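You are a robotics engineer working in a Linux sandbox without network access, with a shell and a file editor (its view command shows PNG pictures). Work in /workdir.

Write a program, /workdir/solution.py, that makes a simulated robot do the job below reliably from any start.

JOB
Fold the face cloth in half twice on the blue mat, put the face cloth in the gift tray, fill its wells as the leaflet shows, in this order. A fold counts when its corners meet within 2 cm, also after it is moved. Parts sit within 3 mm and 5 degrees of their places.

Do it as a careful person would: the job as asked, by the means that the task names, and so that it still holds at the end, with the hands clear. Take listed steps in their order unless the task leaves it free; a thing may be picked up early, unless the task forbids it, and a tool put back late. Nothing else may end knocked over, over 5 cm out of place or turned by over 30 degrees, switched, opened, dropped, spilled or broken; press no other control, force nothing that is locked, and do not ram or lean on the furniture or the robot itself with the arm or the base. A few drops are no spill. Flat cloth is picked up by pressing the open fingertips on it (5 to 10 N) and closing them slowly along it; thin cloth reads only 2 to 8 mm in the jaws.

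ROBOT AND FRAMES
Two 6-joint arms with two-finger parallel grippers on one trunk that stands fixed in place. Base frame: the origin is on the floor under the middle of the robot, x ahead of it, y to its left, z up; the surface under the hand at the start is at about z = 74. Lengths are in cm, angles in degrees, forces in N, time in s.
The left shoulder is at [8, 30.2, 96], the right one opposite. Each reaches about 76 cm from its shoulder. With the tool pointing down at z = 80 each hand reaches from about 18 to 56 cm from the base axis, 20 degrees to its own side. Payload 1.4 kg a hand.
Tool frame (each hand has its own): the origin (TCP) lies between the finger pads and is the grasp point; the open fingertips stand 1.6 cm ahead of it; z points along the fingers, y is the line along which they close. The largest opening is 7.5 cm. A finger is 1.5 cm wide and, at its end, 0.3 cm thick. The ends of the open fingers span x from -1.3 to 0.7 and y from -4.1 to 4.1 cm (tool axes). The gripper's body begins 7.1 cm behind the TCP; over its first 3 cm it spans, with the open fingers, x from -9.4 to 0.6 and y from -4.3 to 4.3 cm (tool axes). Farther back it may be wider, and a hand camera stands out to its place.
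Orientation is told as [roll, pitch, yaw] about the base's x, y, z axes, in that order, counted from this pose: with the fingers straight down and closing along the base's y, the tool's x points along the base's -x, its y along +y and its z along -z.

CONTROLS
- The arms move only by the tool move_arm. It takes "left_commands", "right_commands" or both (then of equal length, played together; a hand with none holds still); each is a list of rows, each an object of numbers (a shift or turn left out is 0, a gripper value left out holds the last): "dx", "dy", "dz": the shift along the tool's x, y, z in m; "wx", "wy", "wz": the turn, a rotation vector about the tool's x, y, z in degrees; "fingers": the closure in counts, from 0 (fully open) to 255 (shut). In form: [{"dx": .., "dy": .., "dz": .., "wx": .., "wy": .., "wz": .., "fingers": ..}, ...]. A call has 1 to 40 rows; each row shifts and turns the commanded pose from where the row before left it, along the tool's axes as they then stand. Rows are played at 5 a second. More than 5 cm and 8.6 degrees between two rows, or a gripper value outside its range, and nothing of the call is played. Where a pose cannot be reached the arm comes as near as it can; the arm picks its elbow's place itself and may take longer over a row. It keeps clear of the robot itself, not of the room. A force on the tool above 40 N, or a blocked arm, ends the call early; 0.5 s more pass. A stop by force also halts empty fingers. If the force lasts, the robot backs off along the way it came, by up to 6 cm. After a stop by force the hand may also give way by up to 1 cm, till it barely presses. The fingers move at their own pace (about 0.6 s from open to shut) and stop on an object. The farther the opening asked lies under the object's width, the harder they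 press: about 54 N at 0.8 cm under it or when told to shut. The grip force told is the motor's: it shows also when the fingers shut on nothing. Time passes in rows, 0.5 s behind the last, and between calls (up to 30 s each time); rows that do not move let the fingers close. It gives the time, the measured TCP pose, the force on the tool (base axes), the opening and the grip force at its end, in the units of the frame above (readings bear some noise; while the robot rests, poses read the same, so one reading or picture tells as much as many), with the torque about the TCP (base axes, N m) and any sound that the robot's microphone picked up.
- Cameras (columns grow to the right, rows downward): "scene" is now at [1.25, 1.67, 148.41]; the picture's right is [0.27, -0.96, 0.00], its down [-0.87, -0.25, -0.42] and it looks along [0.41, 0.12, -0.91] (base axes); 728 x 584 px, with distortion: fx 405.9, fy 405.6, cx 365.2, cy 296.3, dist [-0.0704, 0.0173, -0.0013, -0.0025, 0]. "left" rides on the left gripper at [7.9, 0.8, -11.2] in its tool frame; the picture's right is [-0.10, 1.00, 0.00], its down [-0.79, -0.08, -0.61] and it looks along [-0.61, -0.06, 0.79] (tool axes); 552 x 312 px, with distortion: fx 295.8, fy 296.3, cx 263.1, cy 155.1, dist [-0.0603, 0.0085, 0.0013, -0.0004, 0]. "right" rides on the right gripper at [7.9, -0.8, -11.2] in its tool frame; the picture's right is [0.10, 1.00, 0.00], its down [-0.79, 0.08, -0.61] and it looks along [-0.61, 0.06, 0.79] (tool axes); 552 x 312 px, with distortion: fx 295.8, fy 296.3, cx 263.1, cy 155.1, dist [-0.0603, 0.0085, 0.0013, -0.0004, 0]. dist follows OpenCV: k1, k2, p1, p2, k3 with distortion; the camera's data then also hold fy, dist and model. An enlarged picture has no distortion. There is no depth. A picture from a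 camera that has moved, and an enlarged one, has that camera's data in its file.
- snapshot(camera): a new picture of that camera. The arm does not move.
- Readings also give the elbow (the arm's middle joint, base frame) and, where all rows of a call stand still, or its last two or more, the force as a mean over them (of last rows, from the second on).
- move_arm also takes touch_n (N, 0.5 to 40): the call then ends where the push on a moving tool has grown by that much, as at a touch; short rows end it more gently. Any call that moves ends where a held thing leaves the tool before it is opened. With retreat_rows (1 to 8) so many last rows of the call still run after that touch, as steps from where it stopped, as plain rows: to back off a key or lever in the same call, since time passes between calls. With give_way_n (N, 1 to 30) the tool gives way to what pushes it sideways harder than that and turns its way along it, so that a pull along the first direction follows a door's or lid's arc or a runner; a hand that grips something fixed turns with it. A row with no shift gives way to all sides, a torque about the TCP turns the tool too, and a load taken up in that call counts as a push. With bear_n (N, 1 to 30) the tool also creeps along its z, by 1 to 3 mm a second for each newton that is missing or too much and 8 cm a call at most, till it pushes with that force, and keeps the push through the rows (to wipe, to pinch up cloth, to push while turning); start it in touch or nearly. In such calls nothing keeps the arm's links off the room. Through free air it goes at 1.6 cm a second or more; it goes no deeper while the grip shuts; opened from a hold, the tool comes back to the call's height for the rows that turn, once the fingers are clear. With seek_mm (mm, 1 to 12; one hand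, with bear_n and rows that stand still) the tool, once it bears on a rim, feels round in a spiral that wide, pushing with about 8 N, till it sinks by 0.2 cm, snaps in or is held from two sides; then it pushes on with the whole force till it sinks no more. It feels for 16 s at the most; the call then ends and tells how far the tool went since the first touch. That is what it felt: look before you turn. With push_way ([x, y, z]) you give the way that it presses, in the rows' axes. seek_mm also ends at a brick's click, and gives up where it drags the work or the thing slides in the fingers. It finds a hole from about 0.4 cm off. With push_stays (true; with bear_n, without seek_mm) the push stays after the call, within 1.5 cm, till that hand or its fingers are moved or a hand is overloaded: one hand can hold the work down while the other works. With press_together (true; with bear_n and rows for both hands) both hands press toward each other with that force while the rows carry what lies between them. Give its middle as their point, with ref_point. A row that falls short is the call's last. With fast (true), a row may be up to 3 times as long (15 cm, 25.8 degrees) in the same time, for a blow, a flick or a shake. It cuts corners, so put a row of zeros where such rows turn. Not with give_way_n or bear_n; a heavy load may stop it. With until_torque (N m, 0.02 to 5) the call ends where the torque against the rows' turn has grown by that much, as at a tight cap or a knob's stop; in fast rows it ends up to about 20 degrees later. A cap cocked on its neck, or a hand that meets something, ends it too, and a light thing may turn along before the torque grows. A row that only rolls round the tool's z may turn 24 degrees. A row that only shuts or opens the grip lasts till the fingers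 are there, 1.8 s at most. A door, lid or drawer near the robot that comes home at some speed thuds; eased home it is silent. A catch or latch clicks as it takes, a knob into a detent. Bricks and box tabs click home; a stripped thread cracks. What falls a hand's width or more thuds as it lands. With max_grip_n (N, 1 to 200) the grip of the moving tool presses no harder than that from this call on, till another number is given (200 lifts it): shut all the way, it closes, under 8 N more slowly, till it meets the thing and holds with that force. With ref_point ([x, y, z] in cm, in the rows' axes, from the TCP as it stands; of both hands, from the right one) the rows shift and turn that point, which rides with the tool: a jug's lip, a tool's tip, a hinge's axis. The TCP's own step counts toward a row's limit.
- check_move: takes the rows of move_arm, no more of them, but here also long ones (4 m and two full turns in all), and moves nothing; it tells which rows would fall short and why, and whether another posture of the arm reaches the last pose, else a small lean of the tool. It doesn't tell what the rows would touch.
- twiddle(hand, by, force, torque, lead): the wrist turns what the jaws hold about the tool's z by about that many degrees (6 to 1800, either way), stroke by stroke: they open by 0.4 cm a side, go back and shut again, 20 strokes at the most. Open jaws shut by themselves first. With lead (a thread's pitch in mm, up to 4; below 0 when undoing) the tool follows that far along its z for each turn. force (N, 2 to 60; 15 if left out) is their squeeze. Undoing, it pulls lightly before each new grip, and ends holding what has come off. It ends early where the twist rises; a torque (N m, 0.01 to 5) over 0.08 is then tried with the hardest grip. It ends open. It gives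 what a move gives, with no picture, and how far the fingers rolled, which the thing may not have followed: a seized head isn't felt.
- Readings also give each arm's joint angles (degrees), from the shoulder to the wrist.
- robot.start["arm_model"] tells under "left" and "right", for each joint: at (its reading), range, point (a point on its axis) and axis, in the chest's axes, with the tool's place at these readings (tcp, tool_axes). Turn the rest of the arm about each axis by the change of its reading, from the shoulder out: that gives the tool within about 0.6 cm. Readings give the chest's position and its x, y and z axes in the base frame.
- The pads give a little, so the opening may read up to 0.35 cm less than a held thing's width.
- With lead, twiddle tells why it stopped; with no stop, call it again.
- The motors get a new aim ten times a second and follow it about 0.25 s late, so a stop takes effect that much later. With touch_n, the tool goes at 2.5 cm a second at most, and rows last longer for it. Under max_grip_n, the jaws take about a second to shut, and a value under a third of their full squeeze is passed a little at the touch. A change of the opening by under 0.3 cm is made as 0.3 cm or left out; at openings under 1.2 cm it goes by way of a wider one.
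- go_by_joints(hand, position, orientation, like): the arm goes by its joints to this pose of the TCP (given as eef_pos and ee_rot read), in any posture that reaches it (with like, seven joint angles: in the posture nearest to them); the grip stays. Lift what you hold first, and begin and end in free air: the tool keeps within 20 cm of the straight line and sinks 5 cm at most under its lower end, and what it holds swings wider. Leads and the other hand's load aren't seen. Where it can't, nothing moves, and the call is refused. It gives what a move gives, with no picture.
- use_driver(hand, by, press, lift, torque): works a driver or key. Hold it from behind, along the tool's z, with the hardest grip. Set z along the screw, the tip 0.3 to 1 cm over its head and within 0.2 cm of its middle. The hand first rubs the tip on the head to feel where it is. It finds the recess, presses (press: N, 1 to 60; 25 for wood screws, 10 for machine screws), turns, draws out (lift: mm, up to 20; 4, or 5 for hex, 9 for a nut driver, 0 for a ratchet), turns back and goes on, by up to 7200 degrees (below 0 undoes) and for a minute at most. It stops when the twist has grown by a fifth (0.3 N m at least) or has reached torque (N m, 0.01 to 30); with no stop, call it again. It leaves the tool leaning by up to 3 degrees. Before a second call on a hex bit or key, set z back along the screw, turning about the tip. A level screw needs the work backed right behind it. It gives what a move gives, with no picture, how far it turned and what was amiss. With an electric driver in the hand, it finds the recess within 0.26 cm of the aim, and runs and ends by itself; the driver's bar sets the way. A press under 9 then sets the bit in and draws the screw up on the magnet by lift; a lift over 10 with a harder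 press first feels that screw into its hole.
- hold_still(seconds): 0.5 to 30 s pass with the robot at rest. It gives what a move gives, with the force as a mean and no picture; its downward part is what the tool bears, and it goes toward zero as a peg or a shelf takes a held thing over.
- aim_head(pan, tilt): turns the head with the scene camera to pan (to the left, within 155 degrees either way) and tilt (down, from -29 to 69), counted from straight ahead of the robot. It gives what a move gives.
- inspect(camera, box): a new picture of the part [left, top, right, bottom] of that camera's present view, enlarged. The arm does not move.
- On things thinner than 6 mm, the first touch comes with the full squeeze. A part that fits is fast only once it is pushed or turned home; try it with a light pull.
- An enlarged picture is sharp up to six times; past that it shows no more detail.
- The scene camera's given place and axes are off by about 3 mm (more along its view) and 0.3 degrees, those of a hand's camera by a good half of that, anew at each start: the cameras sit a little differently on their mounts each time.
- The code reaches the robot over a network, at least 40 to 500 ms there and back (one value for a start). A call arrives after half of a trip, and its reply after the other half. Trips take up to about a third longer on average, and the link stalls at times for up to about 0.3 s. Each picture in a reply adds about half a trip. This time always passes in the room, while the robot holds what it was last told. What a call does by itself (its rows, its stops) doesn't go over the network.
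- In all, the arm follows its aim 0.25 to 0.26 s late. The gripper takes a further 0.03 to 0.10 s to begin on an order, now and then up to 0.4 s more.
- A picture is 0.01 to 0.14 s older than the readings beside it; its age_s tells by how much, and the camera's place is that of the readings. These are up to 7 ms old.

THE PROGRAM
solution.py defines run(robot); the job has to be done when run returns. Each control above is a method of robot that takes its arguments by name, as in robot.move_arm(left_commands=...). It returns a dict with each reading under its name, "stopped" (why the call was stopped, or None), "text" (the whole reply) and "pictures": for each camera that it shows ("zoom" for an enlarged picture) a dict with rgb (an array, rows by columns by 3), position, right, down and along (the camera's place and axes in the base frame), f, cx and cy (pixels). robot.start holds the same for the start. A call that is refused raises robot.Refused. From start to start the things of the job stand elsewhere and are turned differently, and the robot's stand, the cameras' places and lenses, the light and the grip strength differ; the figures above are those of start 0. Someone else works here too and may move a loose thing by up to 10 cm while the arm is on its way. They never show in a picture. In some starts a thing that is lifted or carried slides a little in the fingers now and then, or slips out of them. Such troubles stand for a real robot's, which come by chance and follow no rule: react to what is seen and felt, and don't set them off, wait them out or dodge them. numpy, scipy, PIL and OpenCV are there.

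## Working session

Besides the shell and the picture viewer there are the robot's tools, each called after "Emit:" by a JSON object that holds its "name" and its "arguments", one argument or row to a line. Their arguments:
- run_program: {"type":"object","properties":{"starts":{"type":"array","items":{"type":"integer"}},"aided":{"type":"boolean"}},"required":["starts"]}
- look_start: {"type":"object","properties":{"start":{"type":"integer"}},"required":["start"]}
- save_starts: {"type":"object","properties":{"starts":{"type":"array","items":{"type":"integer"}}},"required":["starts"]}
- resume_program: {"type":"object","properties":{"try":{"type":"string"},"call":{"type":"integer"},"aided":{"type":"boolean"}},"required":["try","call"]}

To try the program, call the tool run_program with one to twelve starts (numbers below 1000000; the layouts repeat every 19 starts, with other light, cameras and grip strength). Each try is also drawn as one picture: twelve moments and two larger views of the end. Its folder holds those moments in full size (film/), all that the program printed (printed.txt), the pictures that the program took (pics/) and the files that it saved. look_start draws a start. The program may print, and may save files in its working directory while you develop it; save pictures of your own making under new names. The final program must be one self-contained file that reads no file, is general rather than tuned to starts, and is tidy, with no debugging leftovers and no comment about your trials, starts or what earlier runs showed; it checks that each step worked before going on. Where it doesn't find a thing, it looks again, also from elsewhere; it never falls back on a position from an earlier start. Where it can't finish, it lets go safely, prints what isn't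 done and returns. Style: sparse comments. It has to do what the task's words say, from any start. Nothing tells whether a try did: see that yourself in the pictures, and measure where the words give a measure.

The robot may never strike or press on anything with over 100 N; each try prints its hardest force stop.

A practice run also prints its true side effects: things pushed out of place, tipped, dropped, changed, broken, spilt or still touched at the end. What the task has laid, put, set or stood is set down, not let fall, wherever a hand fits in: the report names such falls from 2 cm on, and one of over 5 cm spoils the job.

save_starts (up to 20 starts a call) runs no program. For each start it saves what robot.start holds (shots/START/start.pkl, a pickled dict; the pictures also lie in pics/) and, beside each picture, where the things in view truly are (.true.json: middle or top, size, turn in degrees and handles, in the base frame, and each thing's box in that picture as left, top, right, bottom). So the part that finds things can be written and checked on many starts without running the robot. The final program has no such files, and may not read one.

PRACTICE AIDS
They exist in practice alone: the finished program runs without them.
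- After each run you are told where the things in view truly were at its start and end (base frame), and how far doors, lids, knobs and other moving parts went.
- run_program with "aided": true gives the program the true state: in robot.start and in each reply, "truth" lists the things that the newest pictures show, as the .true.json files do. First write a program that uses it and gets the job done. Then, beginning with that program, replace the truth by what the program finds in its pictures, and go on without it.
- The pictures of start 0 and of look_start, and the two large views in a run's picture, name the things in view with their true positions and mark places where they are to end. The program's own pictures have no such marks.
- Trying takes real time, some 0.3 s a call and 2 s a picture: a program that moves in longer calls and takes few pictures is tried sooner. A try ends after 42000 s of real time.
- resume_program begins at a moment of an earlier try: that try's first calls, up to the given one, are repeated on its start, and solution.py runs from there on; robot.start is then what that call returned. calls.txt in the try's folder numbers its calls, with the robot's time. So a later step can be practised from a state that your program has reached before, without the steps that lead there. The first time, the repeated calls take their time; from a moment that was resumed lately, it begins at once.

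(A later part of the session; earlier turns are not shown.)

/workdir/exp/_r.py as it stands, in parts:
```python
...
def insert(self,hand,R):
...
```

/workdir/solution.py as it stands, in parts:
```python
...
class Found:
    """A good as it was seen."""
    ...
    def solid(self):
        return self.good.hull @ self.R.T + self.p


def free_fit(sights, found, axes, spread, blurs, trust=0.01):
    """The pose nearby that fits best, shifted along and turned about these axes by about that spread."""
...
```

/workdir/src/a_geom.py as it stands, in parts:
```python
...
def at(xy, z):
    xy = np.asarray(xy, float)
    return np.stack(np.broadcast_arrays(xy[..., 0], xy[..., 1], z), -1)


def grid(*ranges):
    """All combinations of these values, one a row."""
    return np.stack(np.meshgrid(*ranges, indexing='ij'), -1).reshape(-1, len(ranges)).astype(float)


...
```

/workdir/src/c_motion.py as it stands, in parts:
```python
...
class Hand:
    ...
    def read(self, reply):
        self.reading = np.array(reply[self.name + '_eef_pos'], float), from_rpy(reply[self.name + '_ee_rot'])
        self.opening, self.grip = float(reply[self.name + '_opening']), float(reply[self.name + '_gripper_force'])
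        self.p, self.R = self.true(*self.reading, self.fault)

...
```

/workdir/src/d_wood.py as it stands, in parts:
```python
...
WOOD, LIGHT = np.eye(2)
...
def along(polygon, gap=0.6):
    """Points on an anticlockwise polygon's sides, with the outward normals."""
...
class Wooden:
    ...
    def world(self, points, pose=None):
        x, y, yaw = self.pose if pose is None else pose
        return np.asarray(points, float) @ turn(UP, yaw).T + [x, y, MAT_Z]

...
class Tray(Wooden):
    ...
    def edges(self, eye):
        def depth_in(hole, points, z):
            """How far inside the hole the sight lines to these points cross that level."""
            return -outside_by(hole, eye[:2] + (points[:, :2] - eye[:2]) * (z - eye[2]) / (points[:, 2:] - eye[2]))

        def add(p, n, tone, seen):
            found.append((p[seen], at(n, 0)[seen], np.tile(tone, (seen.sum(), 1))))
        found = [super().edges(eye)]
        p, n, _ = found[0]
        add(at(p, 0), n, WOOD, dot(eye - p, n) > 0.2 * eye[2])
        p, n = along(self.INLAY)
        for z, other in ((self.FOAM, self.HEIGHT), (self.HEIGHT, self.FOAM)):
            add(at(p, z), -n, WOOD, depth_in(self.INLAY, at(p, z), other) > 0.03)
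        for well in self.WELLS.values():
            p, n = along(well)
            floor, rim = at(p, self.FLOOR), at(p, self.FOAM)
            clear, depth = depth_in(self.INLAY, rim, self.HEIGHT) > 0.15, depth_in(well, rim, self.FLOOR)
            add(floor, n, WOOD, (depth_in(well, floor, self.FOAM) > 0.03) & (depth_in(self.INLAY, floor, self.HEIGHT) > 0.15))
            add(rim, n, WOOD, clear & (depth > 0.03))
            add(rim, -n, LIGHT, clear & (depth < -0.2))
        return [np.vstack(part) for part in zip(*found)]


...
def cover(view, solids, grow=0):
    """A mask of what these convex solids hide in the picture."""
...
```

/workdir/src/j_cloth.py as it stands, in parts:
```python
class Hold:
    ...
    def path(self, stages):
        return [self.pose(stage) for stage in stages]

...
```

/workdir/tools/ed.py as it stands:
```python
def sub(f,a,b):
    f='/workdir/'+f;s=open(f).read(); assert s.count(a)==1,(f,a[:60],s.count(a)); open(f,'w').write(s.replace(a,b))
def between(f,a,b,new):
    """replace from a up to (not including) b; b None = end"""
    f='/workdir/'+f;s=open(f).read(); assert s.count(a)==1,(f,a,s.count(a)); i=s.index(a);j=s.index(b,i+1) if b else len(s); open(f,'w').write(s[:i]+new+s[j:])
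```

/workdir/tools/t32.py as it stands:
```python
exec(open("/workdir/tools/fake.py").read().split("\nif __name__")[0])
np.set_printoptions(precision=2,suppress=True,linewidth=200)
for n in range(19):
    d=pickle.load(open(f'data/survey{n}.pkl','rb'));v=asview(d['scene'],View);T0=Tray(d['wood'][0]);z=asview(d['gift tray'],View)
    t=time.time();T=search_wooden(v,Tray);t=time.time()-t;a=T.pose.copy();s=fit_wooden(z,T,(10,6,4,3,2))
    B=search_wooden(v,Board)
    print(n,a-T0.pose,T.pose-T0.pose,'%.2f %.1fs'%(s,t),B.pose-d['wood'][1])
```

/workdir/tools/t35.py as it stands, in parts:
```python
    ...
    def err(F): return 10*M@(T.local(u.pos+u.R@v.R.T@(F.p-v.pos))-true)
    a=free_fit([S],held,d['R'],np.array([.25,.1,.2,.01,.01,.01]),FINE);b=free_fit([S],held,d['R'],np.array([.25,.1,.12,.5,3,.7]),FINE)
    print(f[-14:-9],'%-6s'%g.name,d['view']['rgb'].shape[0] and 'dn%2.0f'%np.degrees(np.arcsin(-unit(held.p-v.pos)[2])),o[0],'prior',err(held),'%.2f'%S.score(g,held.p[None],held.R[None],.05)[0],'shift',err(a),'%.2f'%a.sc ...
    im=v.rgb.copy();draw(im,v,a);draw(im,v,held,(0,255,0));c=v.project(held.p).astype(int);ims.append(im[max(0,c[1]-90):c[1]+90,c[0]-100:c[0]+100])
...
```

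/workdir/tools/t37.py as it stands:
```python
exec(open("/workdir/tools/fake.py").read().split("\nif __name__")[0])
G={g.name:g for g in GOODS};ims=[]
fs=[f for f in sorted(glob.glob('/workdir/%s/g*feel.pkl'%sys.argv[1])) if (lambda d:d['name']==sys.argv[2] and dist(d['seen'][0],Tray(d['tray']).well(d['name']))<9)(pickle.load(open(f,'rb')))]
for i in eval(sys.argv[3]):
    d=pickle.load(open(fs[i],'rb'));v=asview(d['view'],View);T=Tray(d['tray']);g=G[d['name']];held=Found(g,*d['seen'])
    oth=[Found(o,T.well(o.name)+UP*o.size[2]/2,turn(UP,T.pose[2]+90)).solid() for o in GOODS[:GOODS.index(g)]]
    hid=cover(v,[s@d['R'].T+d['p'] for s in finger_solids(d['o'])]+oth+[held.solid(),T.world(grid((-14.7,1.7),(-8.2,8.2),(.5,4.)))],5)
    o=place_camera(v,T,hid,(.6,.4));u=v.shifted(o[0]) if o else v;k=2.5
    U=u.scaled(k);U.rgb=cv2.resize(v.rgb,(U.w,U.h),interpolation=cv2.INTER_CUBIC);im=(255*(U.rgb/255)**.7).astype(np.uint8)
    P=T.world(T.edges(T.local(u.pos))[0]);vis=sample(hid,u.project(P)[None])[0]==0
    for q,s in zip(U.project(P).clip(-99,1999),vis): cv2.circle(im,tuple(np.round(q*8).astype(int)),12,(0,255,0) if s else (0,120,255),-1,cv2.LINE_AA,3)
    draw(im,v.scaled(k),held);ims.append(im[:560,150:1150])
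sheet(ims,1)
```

View /workdir/pics/a.png

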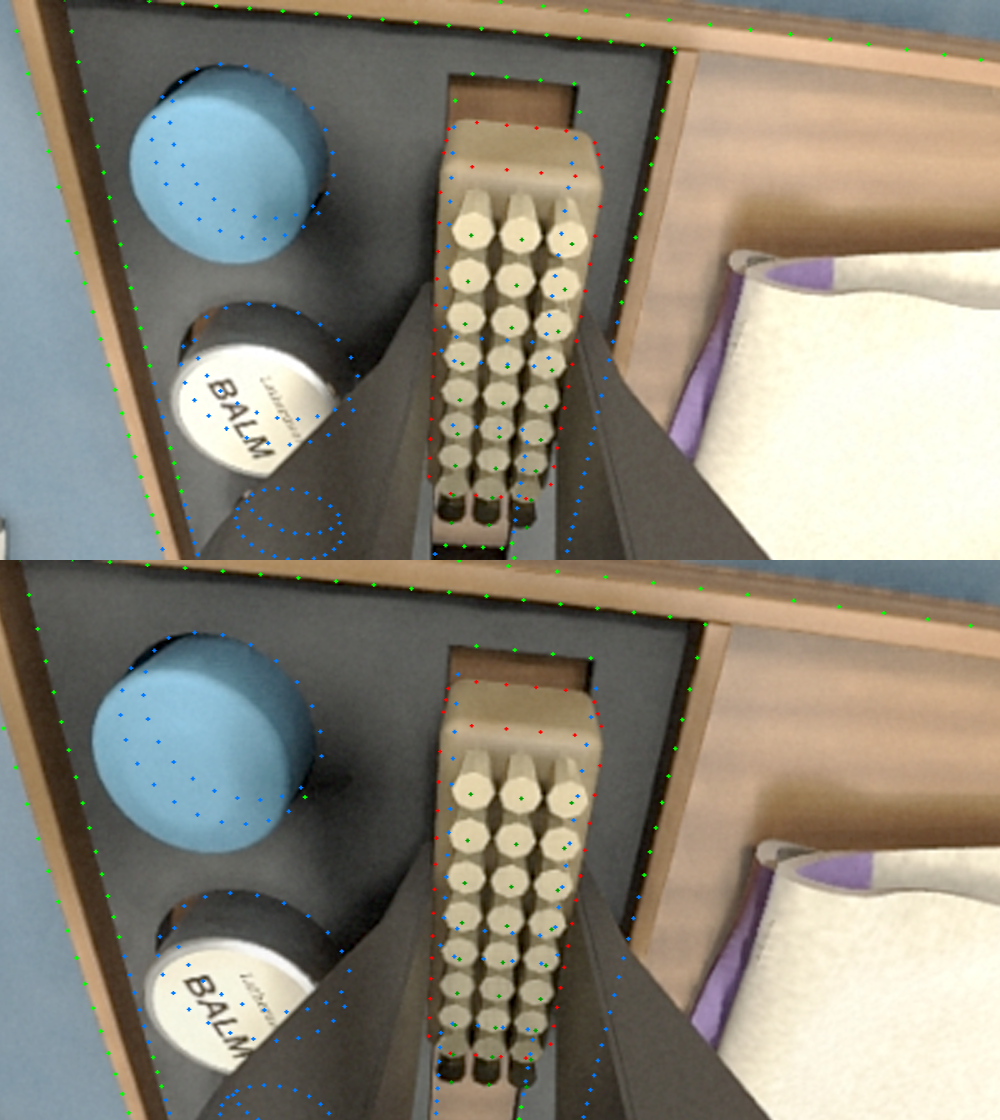

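```bash
cd /workdir; python3 - <<'Q'
import sys; sys.path.insert(0,'tools')
from ed import *
f='src/d_wood.py'
sub(f,'''        for z, other in ((self.FOAM, self.HEIGHT), (self.HEIGHT, self.FOAM)):
            add(at(p, z), -n, WOOD, depth_in(self.INLAY, at(p, z), other) > 0.03)
        for well in self.WELLS.values():
            p, n = along(well)
''','''        brim = at(p, self.HEIGHT)
        depth = depth_in(self.INLAY, brim, self.FOAM)
        add(brim, -n, WOOD, depth > 0.03)
        add(brim, -n, LIGHT, depth < -0.12)
        for well in self.WELLS.values():
            p, n = along(well, 0.35)
''')
for f in ('tools/t35.py','tools/t37.py'):
    s=open(f).read()
    s=s.replace("+[held.solid(),T.world(grid((-14.7,1.7),(-8.2,8.2),(.5,4.)))],5)","+[T.world(grid((-14.7,1.7),(-8.2,8.2),(.5,4.)))],4)|cover(v,[Found(g,*d['seen']).solid()],2)")
    open(f,'w').write(s)
sub('tools/t35.py',"b=free_fit([S],held,d['R'],np.array([.25,.1,.12,.5,3,.7]),FINE)","b=Found(g,*d['seen'])")
sub('tools/t35.py',"[.25,.1,.2,.01,.01,.01]","[.15,.08,.25,.2,.4,.3]")
sub('tools/t35.py',"'free',err(b),'%.2f'%b.score","")
Q
python3 tools/t35.py data/r023 data/r025 | cut -c1-150; python3 tools/t37.py data/r025 brush '(0,1)'; python3 tools/t32.py | cut -c20-50 | paste - - - -
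```

```text
/g004 tin    dn28 [-0.4 -0.2 -0.4  0.   0.2 -0.1] prior [ 1.6 -1.   0.2] 0.89 shift [ 2.2 -0.1  0.1] 0.95
/g006 tin    dn25 [-0.2 -0.3 -0.3  0.   0.3 -0.2] prior [ 0.7 -1.5  0.1] 0.88 shift [ 3.6 -1.3 -0.7] 0.99
/g010 fizzer dn17 [-0.2 -0.2 -0.1  0.1  0.4 -0.1] prior [ 3.2 -1.3 -0.6] 0.91 shift [ 0.9 -0.8  0.3] 0.97
/g012 fizzer dn16 [ 0.   0.  -0.1  0.2  0.5 -0.2] prior [ 2.7 -0.3 -1.2] 0.59 shift [-1.1  0.1  1.4] 0.71
/g016 bottle dn37 [-0.2 -0.1 -0.1  0.   0.1 -0. ] prior [ 0.2  0.4  0.9] 1.08 shift [ 0.3  1.1  0.6] 1.11
/g018 bottle dn34 [-0.2 -0.2 -0.1  0.   0.2 -0.1] prior [ 0.  -0.5  0.8] 1.01 shift [ 1.9 -0.6 -0.3] 1.03
/g025 brush  dn57 [ 0.1  0.1 -0.   0.1 -0.2 -0. ] prior [ 0.2 -0.1 -5. ] 0.84 shift [-0.6  0.1  3.9] 1.19
/g027 brush  dn51 [ 0.1  0.   0.2  0.1 -0.2 -0.1] prior [-0.3  0.4 -5.5] 1.01 shift [ 0.2  0.8  0.3] 1.14
/g031 soap   dn40 [-0.5 -0.1  0.  -0.1  0.1 -0.1] prior [-1.6  0.3 -2.2] 0.61 shift [-2.9  0.7  3. ] 1.03
/g033 soap   dn39 [-0.4 -0.1  0.2  0.1  0.2 -0.2] prior [-1.8 -0.  -2.9] 0.49 shift [-2.7  0.2  2. ] 0.97
/g034 soap   dn39 [-0.5 -0.2  0.1 -0.1  0.1 -0.1] prior [-1.7  0.1 -2.9] 0.63 shift [-2.8  0.4  2.2] 1.05
/g036 soap   dn39 [-0.4 -0.3  0.3  0.1  0.2 -0.2] prior [-1.3 -0.1 -2.7] 0.61 shift [-2.   0.3  1.9] 0.92
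/g040 soap   dn48 [ 0.2  0.2  0.1  0.  -0.3 -0.2] prior [ 3.5  1.2 -2.7] 1.22 shift [ 1.2  1.  -0.6] 1.27
/g041 soap   dn49 [ 0.2  0.2  0.1  0.  -0.3 -0.1] prior [ 2.   0.5 -2.3] 1.24 shift [ 0.1  0.4 -0.3] 1.27
/g042 soap   dn49 [ 0.2  0.3  0.2  0.  -0.3 -0.1] prior [ 2.4  1.  -2.2] 1.23 shift [ 0.3  0.7 -0. ] 1.27
/g046 soap   dn49 [ 0.1  0.2 -0.   0.  -0.3 -0.2] prior [ 1.9  1.1 -3.7] 1.17 shift [ 0.1  1.  -0.1] 1.27
/g047 soap   dn49 [ 0.2  0.2  0.2  0.  -0.2 -0.1] prior [ 2.   0.9 -3.2] 1.22 shift [ 0.5  0.6 -0.5] 1.28
/g048 soap   dn49 [ 0.2  0.2  0.1  0.  -0.3 -0.1] prior [ 1.8  0.6 -3.6] 1.16 shift [ 0.5  0.7 -0.8] 1.28
/g052 soap   dn49 [ 0.2  0.2 -0.1  0.  -0.3 -0.2] prior [ 2.2  0.8 -2.1] 1.24 shift [ 0.2  0.9  0.1] 1.28
/g053 soap   dn49 [ 0.2  0.2  0.1  0.  -0.3 -0.1] prior [ 1.5  0.5 -1.6] 1.24 shift [-0.3  0.8  0.4] 1.28
/g054 soap   dn49 [ 0.2  0.3  0.2  0.  -0.2 -0.1] prior [ 2.2  0.4 -2. ] 1.24 shift [ 0.4  0.5 -0.2] 1.28
/g004 tin    dn29 [-0.4 -0.2 -0.3 -0.   0.3 -0.2] prior [-0.8 -1.1  0.3] 0.64 shift [ 1.3 -0.4  0.6] 0.93
/g006 tin    dn29 [-0.3 -0.2 -0.2  0.1  0.4 -0.1] prior [-0.7 -1.1  0.3] 0.74 shift [ 2.7 -0.2 -0.6] 0.95
/g008 tin    dn28 [-0.1 -0.3 -0.   0.5  0.2 -0.2] prior [-1.2 -1.1 -0.2] 0.29 shift [ 0.1  0.9  1.7] 0.57
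/g010 tin    dn34 [-0.2 -0.3 -0.1  0.6  0.2 -0.1] prior [-1.3 -1.  -0.9] 0.35 shift [-0.8  0.   1.5] 0.73
/g014 fizzer dn18 [-0.  -0.2 -0.2 -0.1  0.3 -0.1] prior [ 1.4 -1.5 -0.2] 0.92 shift [ 1.5 -0.8  0.1] 0.96
/g016 fizzer dn17 [-0.1 -0.1 -0.1  0.2  0.4 -0.1] prior [ 2.  -0.8 -1.4] 0.59 shift [-0.6 -0.3  1.1] 0.80
/g018 fizzer dn17 [-0.1 -0.1  0.5  0.5  0.3 -0.2] prior [ 3.1 -0.1 -0.6] 0.94 shift [ 2.5  0.3 -0.2] 0.96
/g020 fizzer dn17 [-0.2 -0.1  0.8  0.7  0.4 -0.1] prior [ 1.8 -0.1 -0.6] 0.74 shift [-0.7 -0.4  1.4] 0.85
/g024 bottle dn36 [-0.2 -0.1 -0.   0.1  0.1 -0. ] prior [ 0.7  0.7  0.5] 1.05 shift [ 3.3  0.4 -1.3] 1.08
/g026 bottle dn35 [-0.2 -0.2  0.   0.1  0.2 -0. ] prior [ 0.6 -0.1  1. ] 0.99 shift [ 2.   0.2 -0.5] 1.04
/g028 bottle dn35 [-0.2  0.  -0.1  0.   0.2 -0. ] prior [ 0.  -0.3  0.9] 0.65 shift [-1.5  0.9  2.2] 0.92
/g030 bottle dn33 [-0.2 -0.1  0.2  0.2  0.4 -0. ] prior [ 0.3  0.   1.1] 0.62 shift [-1.   0.7  2.1] 0.90
/g037 brush  dn57 [ 0.1  0.2 -0.1  0.1 -0.2 -0.1] prior [ 1.7 -1.2 -2.2] 1.08 shift [-1.3 -1.1  4.4] 1.28
/g039 brush  dn57 [ 0.1  0.1 -0.1  0.1 -0.2 -0.1] prior [ 1.9 -0.4 -3. ] 1.15 shift [-0.6 -0.5  4. ] 1.26
/g041 brush  dn56 [ 0.3 -0.   1.   0.6 -0.2 -0.1] prior [ 0.7  0.8 -5.4] 0.85 shift [-1.3 -0.9  4. ] 1.16
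/g045 brush  dn57 [ 0.1  0.1 -0.   0.  -0.1 -0. ] prior [ 3.   0.2 -2.7] 1.01 shift [-1.3  0.3  3.9] 1.27
/g047 brush  dn57 [ 0.1  0.  -0.1  0.1 -0.2 -0.1] prior [ 2.6 -0.1 -2.6] 1.02 shift [-1.9 -0.   4.2] 1.28
/g052 brush  dn56 [ 0.1  0.1 -0.1  0.  -0.2 -0.1] prior [ 0.5  0.4 -2.6] 1.15 shift [-1.3 -0.3  3.5] 1.26
/g054 brush  dn57 [ 0.1  0.  -0.1  0.  -0.2 -0.1] prior [ 0.1  0.4 -2.3] 1.13 shift [-1.4 -0.1  3.8] 1.25
/g059 brush  dn58 [ 0.1  0.2 -0.1  0.1 -0.2 -0.1] prior [-0.3  0.5 -4.4] 1.00 shift [-1.2  0.2  3.9] 1.26
/g063 brush  dn57 [ 0.1  0.1 -0.   0.  -0.2 -0.1] prior [-0.2 -0.1 -3.9] 0.98 shift [-1.  -0.7  3.6] 1.27
/g065 brush  dn57 [ 0.2  0.1 -0.1  0.1 -0.3 -0.1] prior [ 0.3  0.1 -4.2] 1.04 shift [-0.4 -0.6  2.1] 1.26
/g067 brush  dn57 [ 0.2  0.1  0.5  0.2  0.  -0.1] prior [-0.7  0.5 -6.7] 0.97 shift [ 3.1  0.2 -8. ] 1.13
/g069 brush  dn59 [ 0.1 -0.2  0.3  0.2 -0.1 -0.1] prior [-0.7  0.3 -6.8] 0.99 shift [-1.7 -1.   6.7] 1.19
/g074 brush  dn57 [ 0.1  0.2 -0.   0.1 -0.2 -0.1] prior [-2.   0.5 -6.2] 0.68 shift [ 0.8 -0.1 -5. ] 1.20
/g076 brush  dn57 [ 0.1  0.1 -0.2  0.1 -0.3 -0.1] prior [-2.4 -0.  -6.5] 0.83 shift [ 0.6 -0.5 -5. ] 1.20
/g078 brush  dn56 [ 0.  -0.1  0.4  0.7 -0.5 -0.1] prior [ -0.8  -0.3 -10.6] 0.80 shift [ 2.4 -0.8 -5.1] 1.19
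/g080 brush  dn56 [ 0.1 -0.2  0.4  0.7 -0.5 -0.1] prior [ -0.8   0.1 -10.6] 0.68 shift [ 0.4 -0.5 -0.9] 1.23
/g085 brush  dn57 [ 0.1  0.1 -0.   0.  -0.1 -0.1] prior [ 0.2 -0.1 -5.5] 0.86 shift [ 2.  -0.4 -5.8] 1.19
/g087 brush  dn56 [ 0.1  0.1  0.1  0.  -0.1 -0.1] prior [ 0.8  0.2 -5.3] 1.00 shift [ 2.1 -0.  -4.9] 1.21
/g089 brush  dn56 [ 0.1  0.2 -0.1  0.1 -0.2 -0.1] prior [-0.3 -0.5 -8.4] 0.58 shift [ 1.4 -1.5 -1.9] 1.14
/g091 brush  dn52 [ 0.1  0.1  0.2  0.1 -0.1 -0. ] prior [ 0.1 -1.  -7.7] 0.68 shift [ 2.2 -1.1 -3.4] 1.07
8] [-0.02 -0.03 -0.06] 0.96 0.8	5] [-0.02 -0.02 -0.04] 0.92 0.8	5] [-0.03 -0.02 -0.07] 0.94 1.6	3] [-0.04  0.   -0.04] 1.00 1.0
6] [-0.02 -0.01 -0.04] 0.98 0.9	 ] [-0.04 -0.01 -0.02] 1.00 1.1	 ] [-0.04 -0.04  0.01] 0.95 1.1	1] [-0.03 -0.02 -0.04] 0.99 1.1
5] [-0.03 -0.02 -0.06] 0.99 1.0	[-0.03  0.01 -0.04] 0.96 1.0s [	01] [-0.04 -0.   -0.06] 1.00 1.	 [ 0.03 -0.09  0.21] 0.89 1.0s 
04] [-0.03 -0.02 -0.08] 0.99 1.	11] [-0.03 -0.02 -0.05] 0.95 0.	26] [-0.02 -0.01 -0.08] 1.00 0.	06] [-0.03 -0.01 -0.08] 1.00 0.
05] [ 0.02 -0.06  0.11] 0.94 1.	06] [-0.04 -0.   -0.08] 0.90 1.	07] [-0.03 -0.01 -0.08] 0.97 1.	
```

View /workdir/pics/a.png

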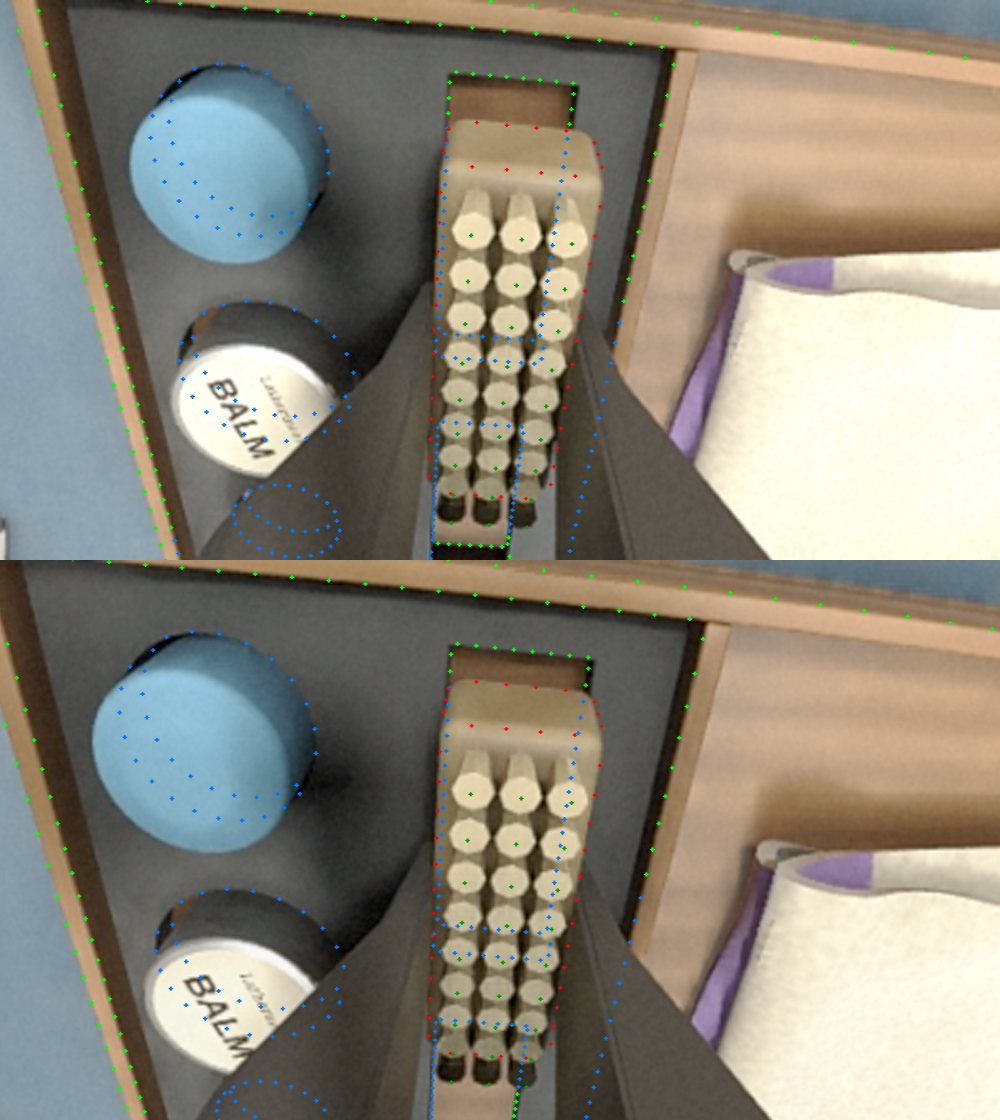

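```bash
cd /workdir; ls; wc -l src/*.py
```

```text
__pycache__
data
exp
old
pics
runs
shots
solution.py
src
start0
tab.py
tools
  135 src/a_geom.py
   84 src/b_kin.py
  159 src/c_motion.py
  225 src/d_wood.py
   50 src/e_colour.py
  248 src/f_goods.py
  109 src/g_clothsee.py
   76 src/h_room.py
  171 src/i_worker.py
  347 src/j_cloth.py
  301 src/k_pack.py
 1905 total
```

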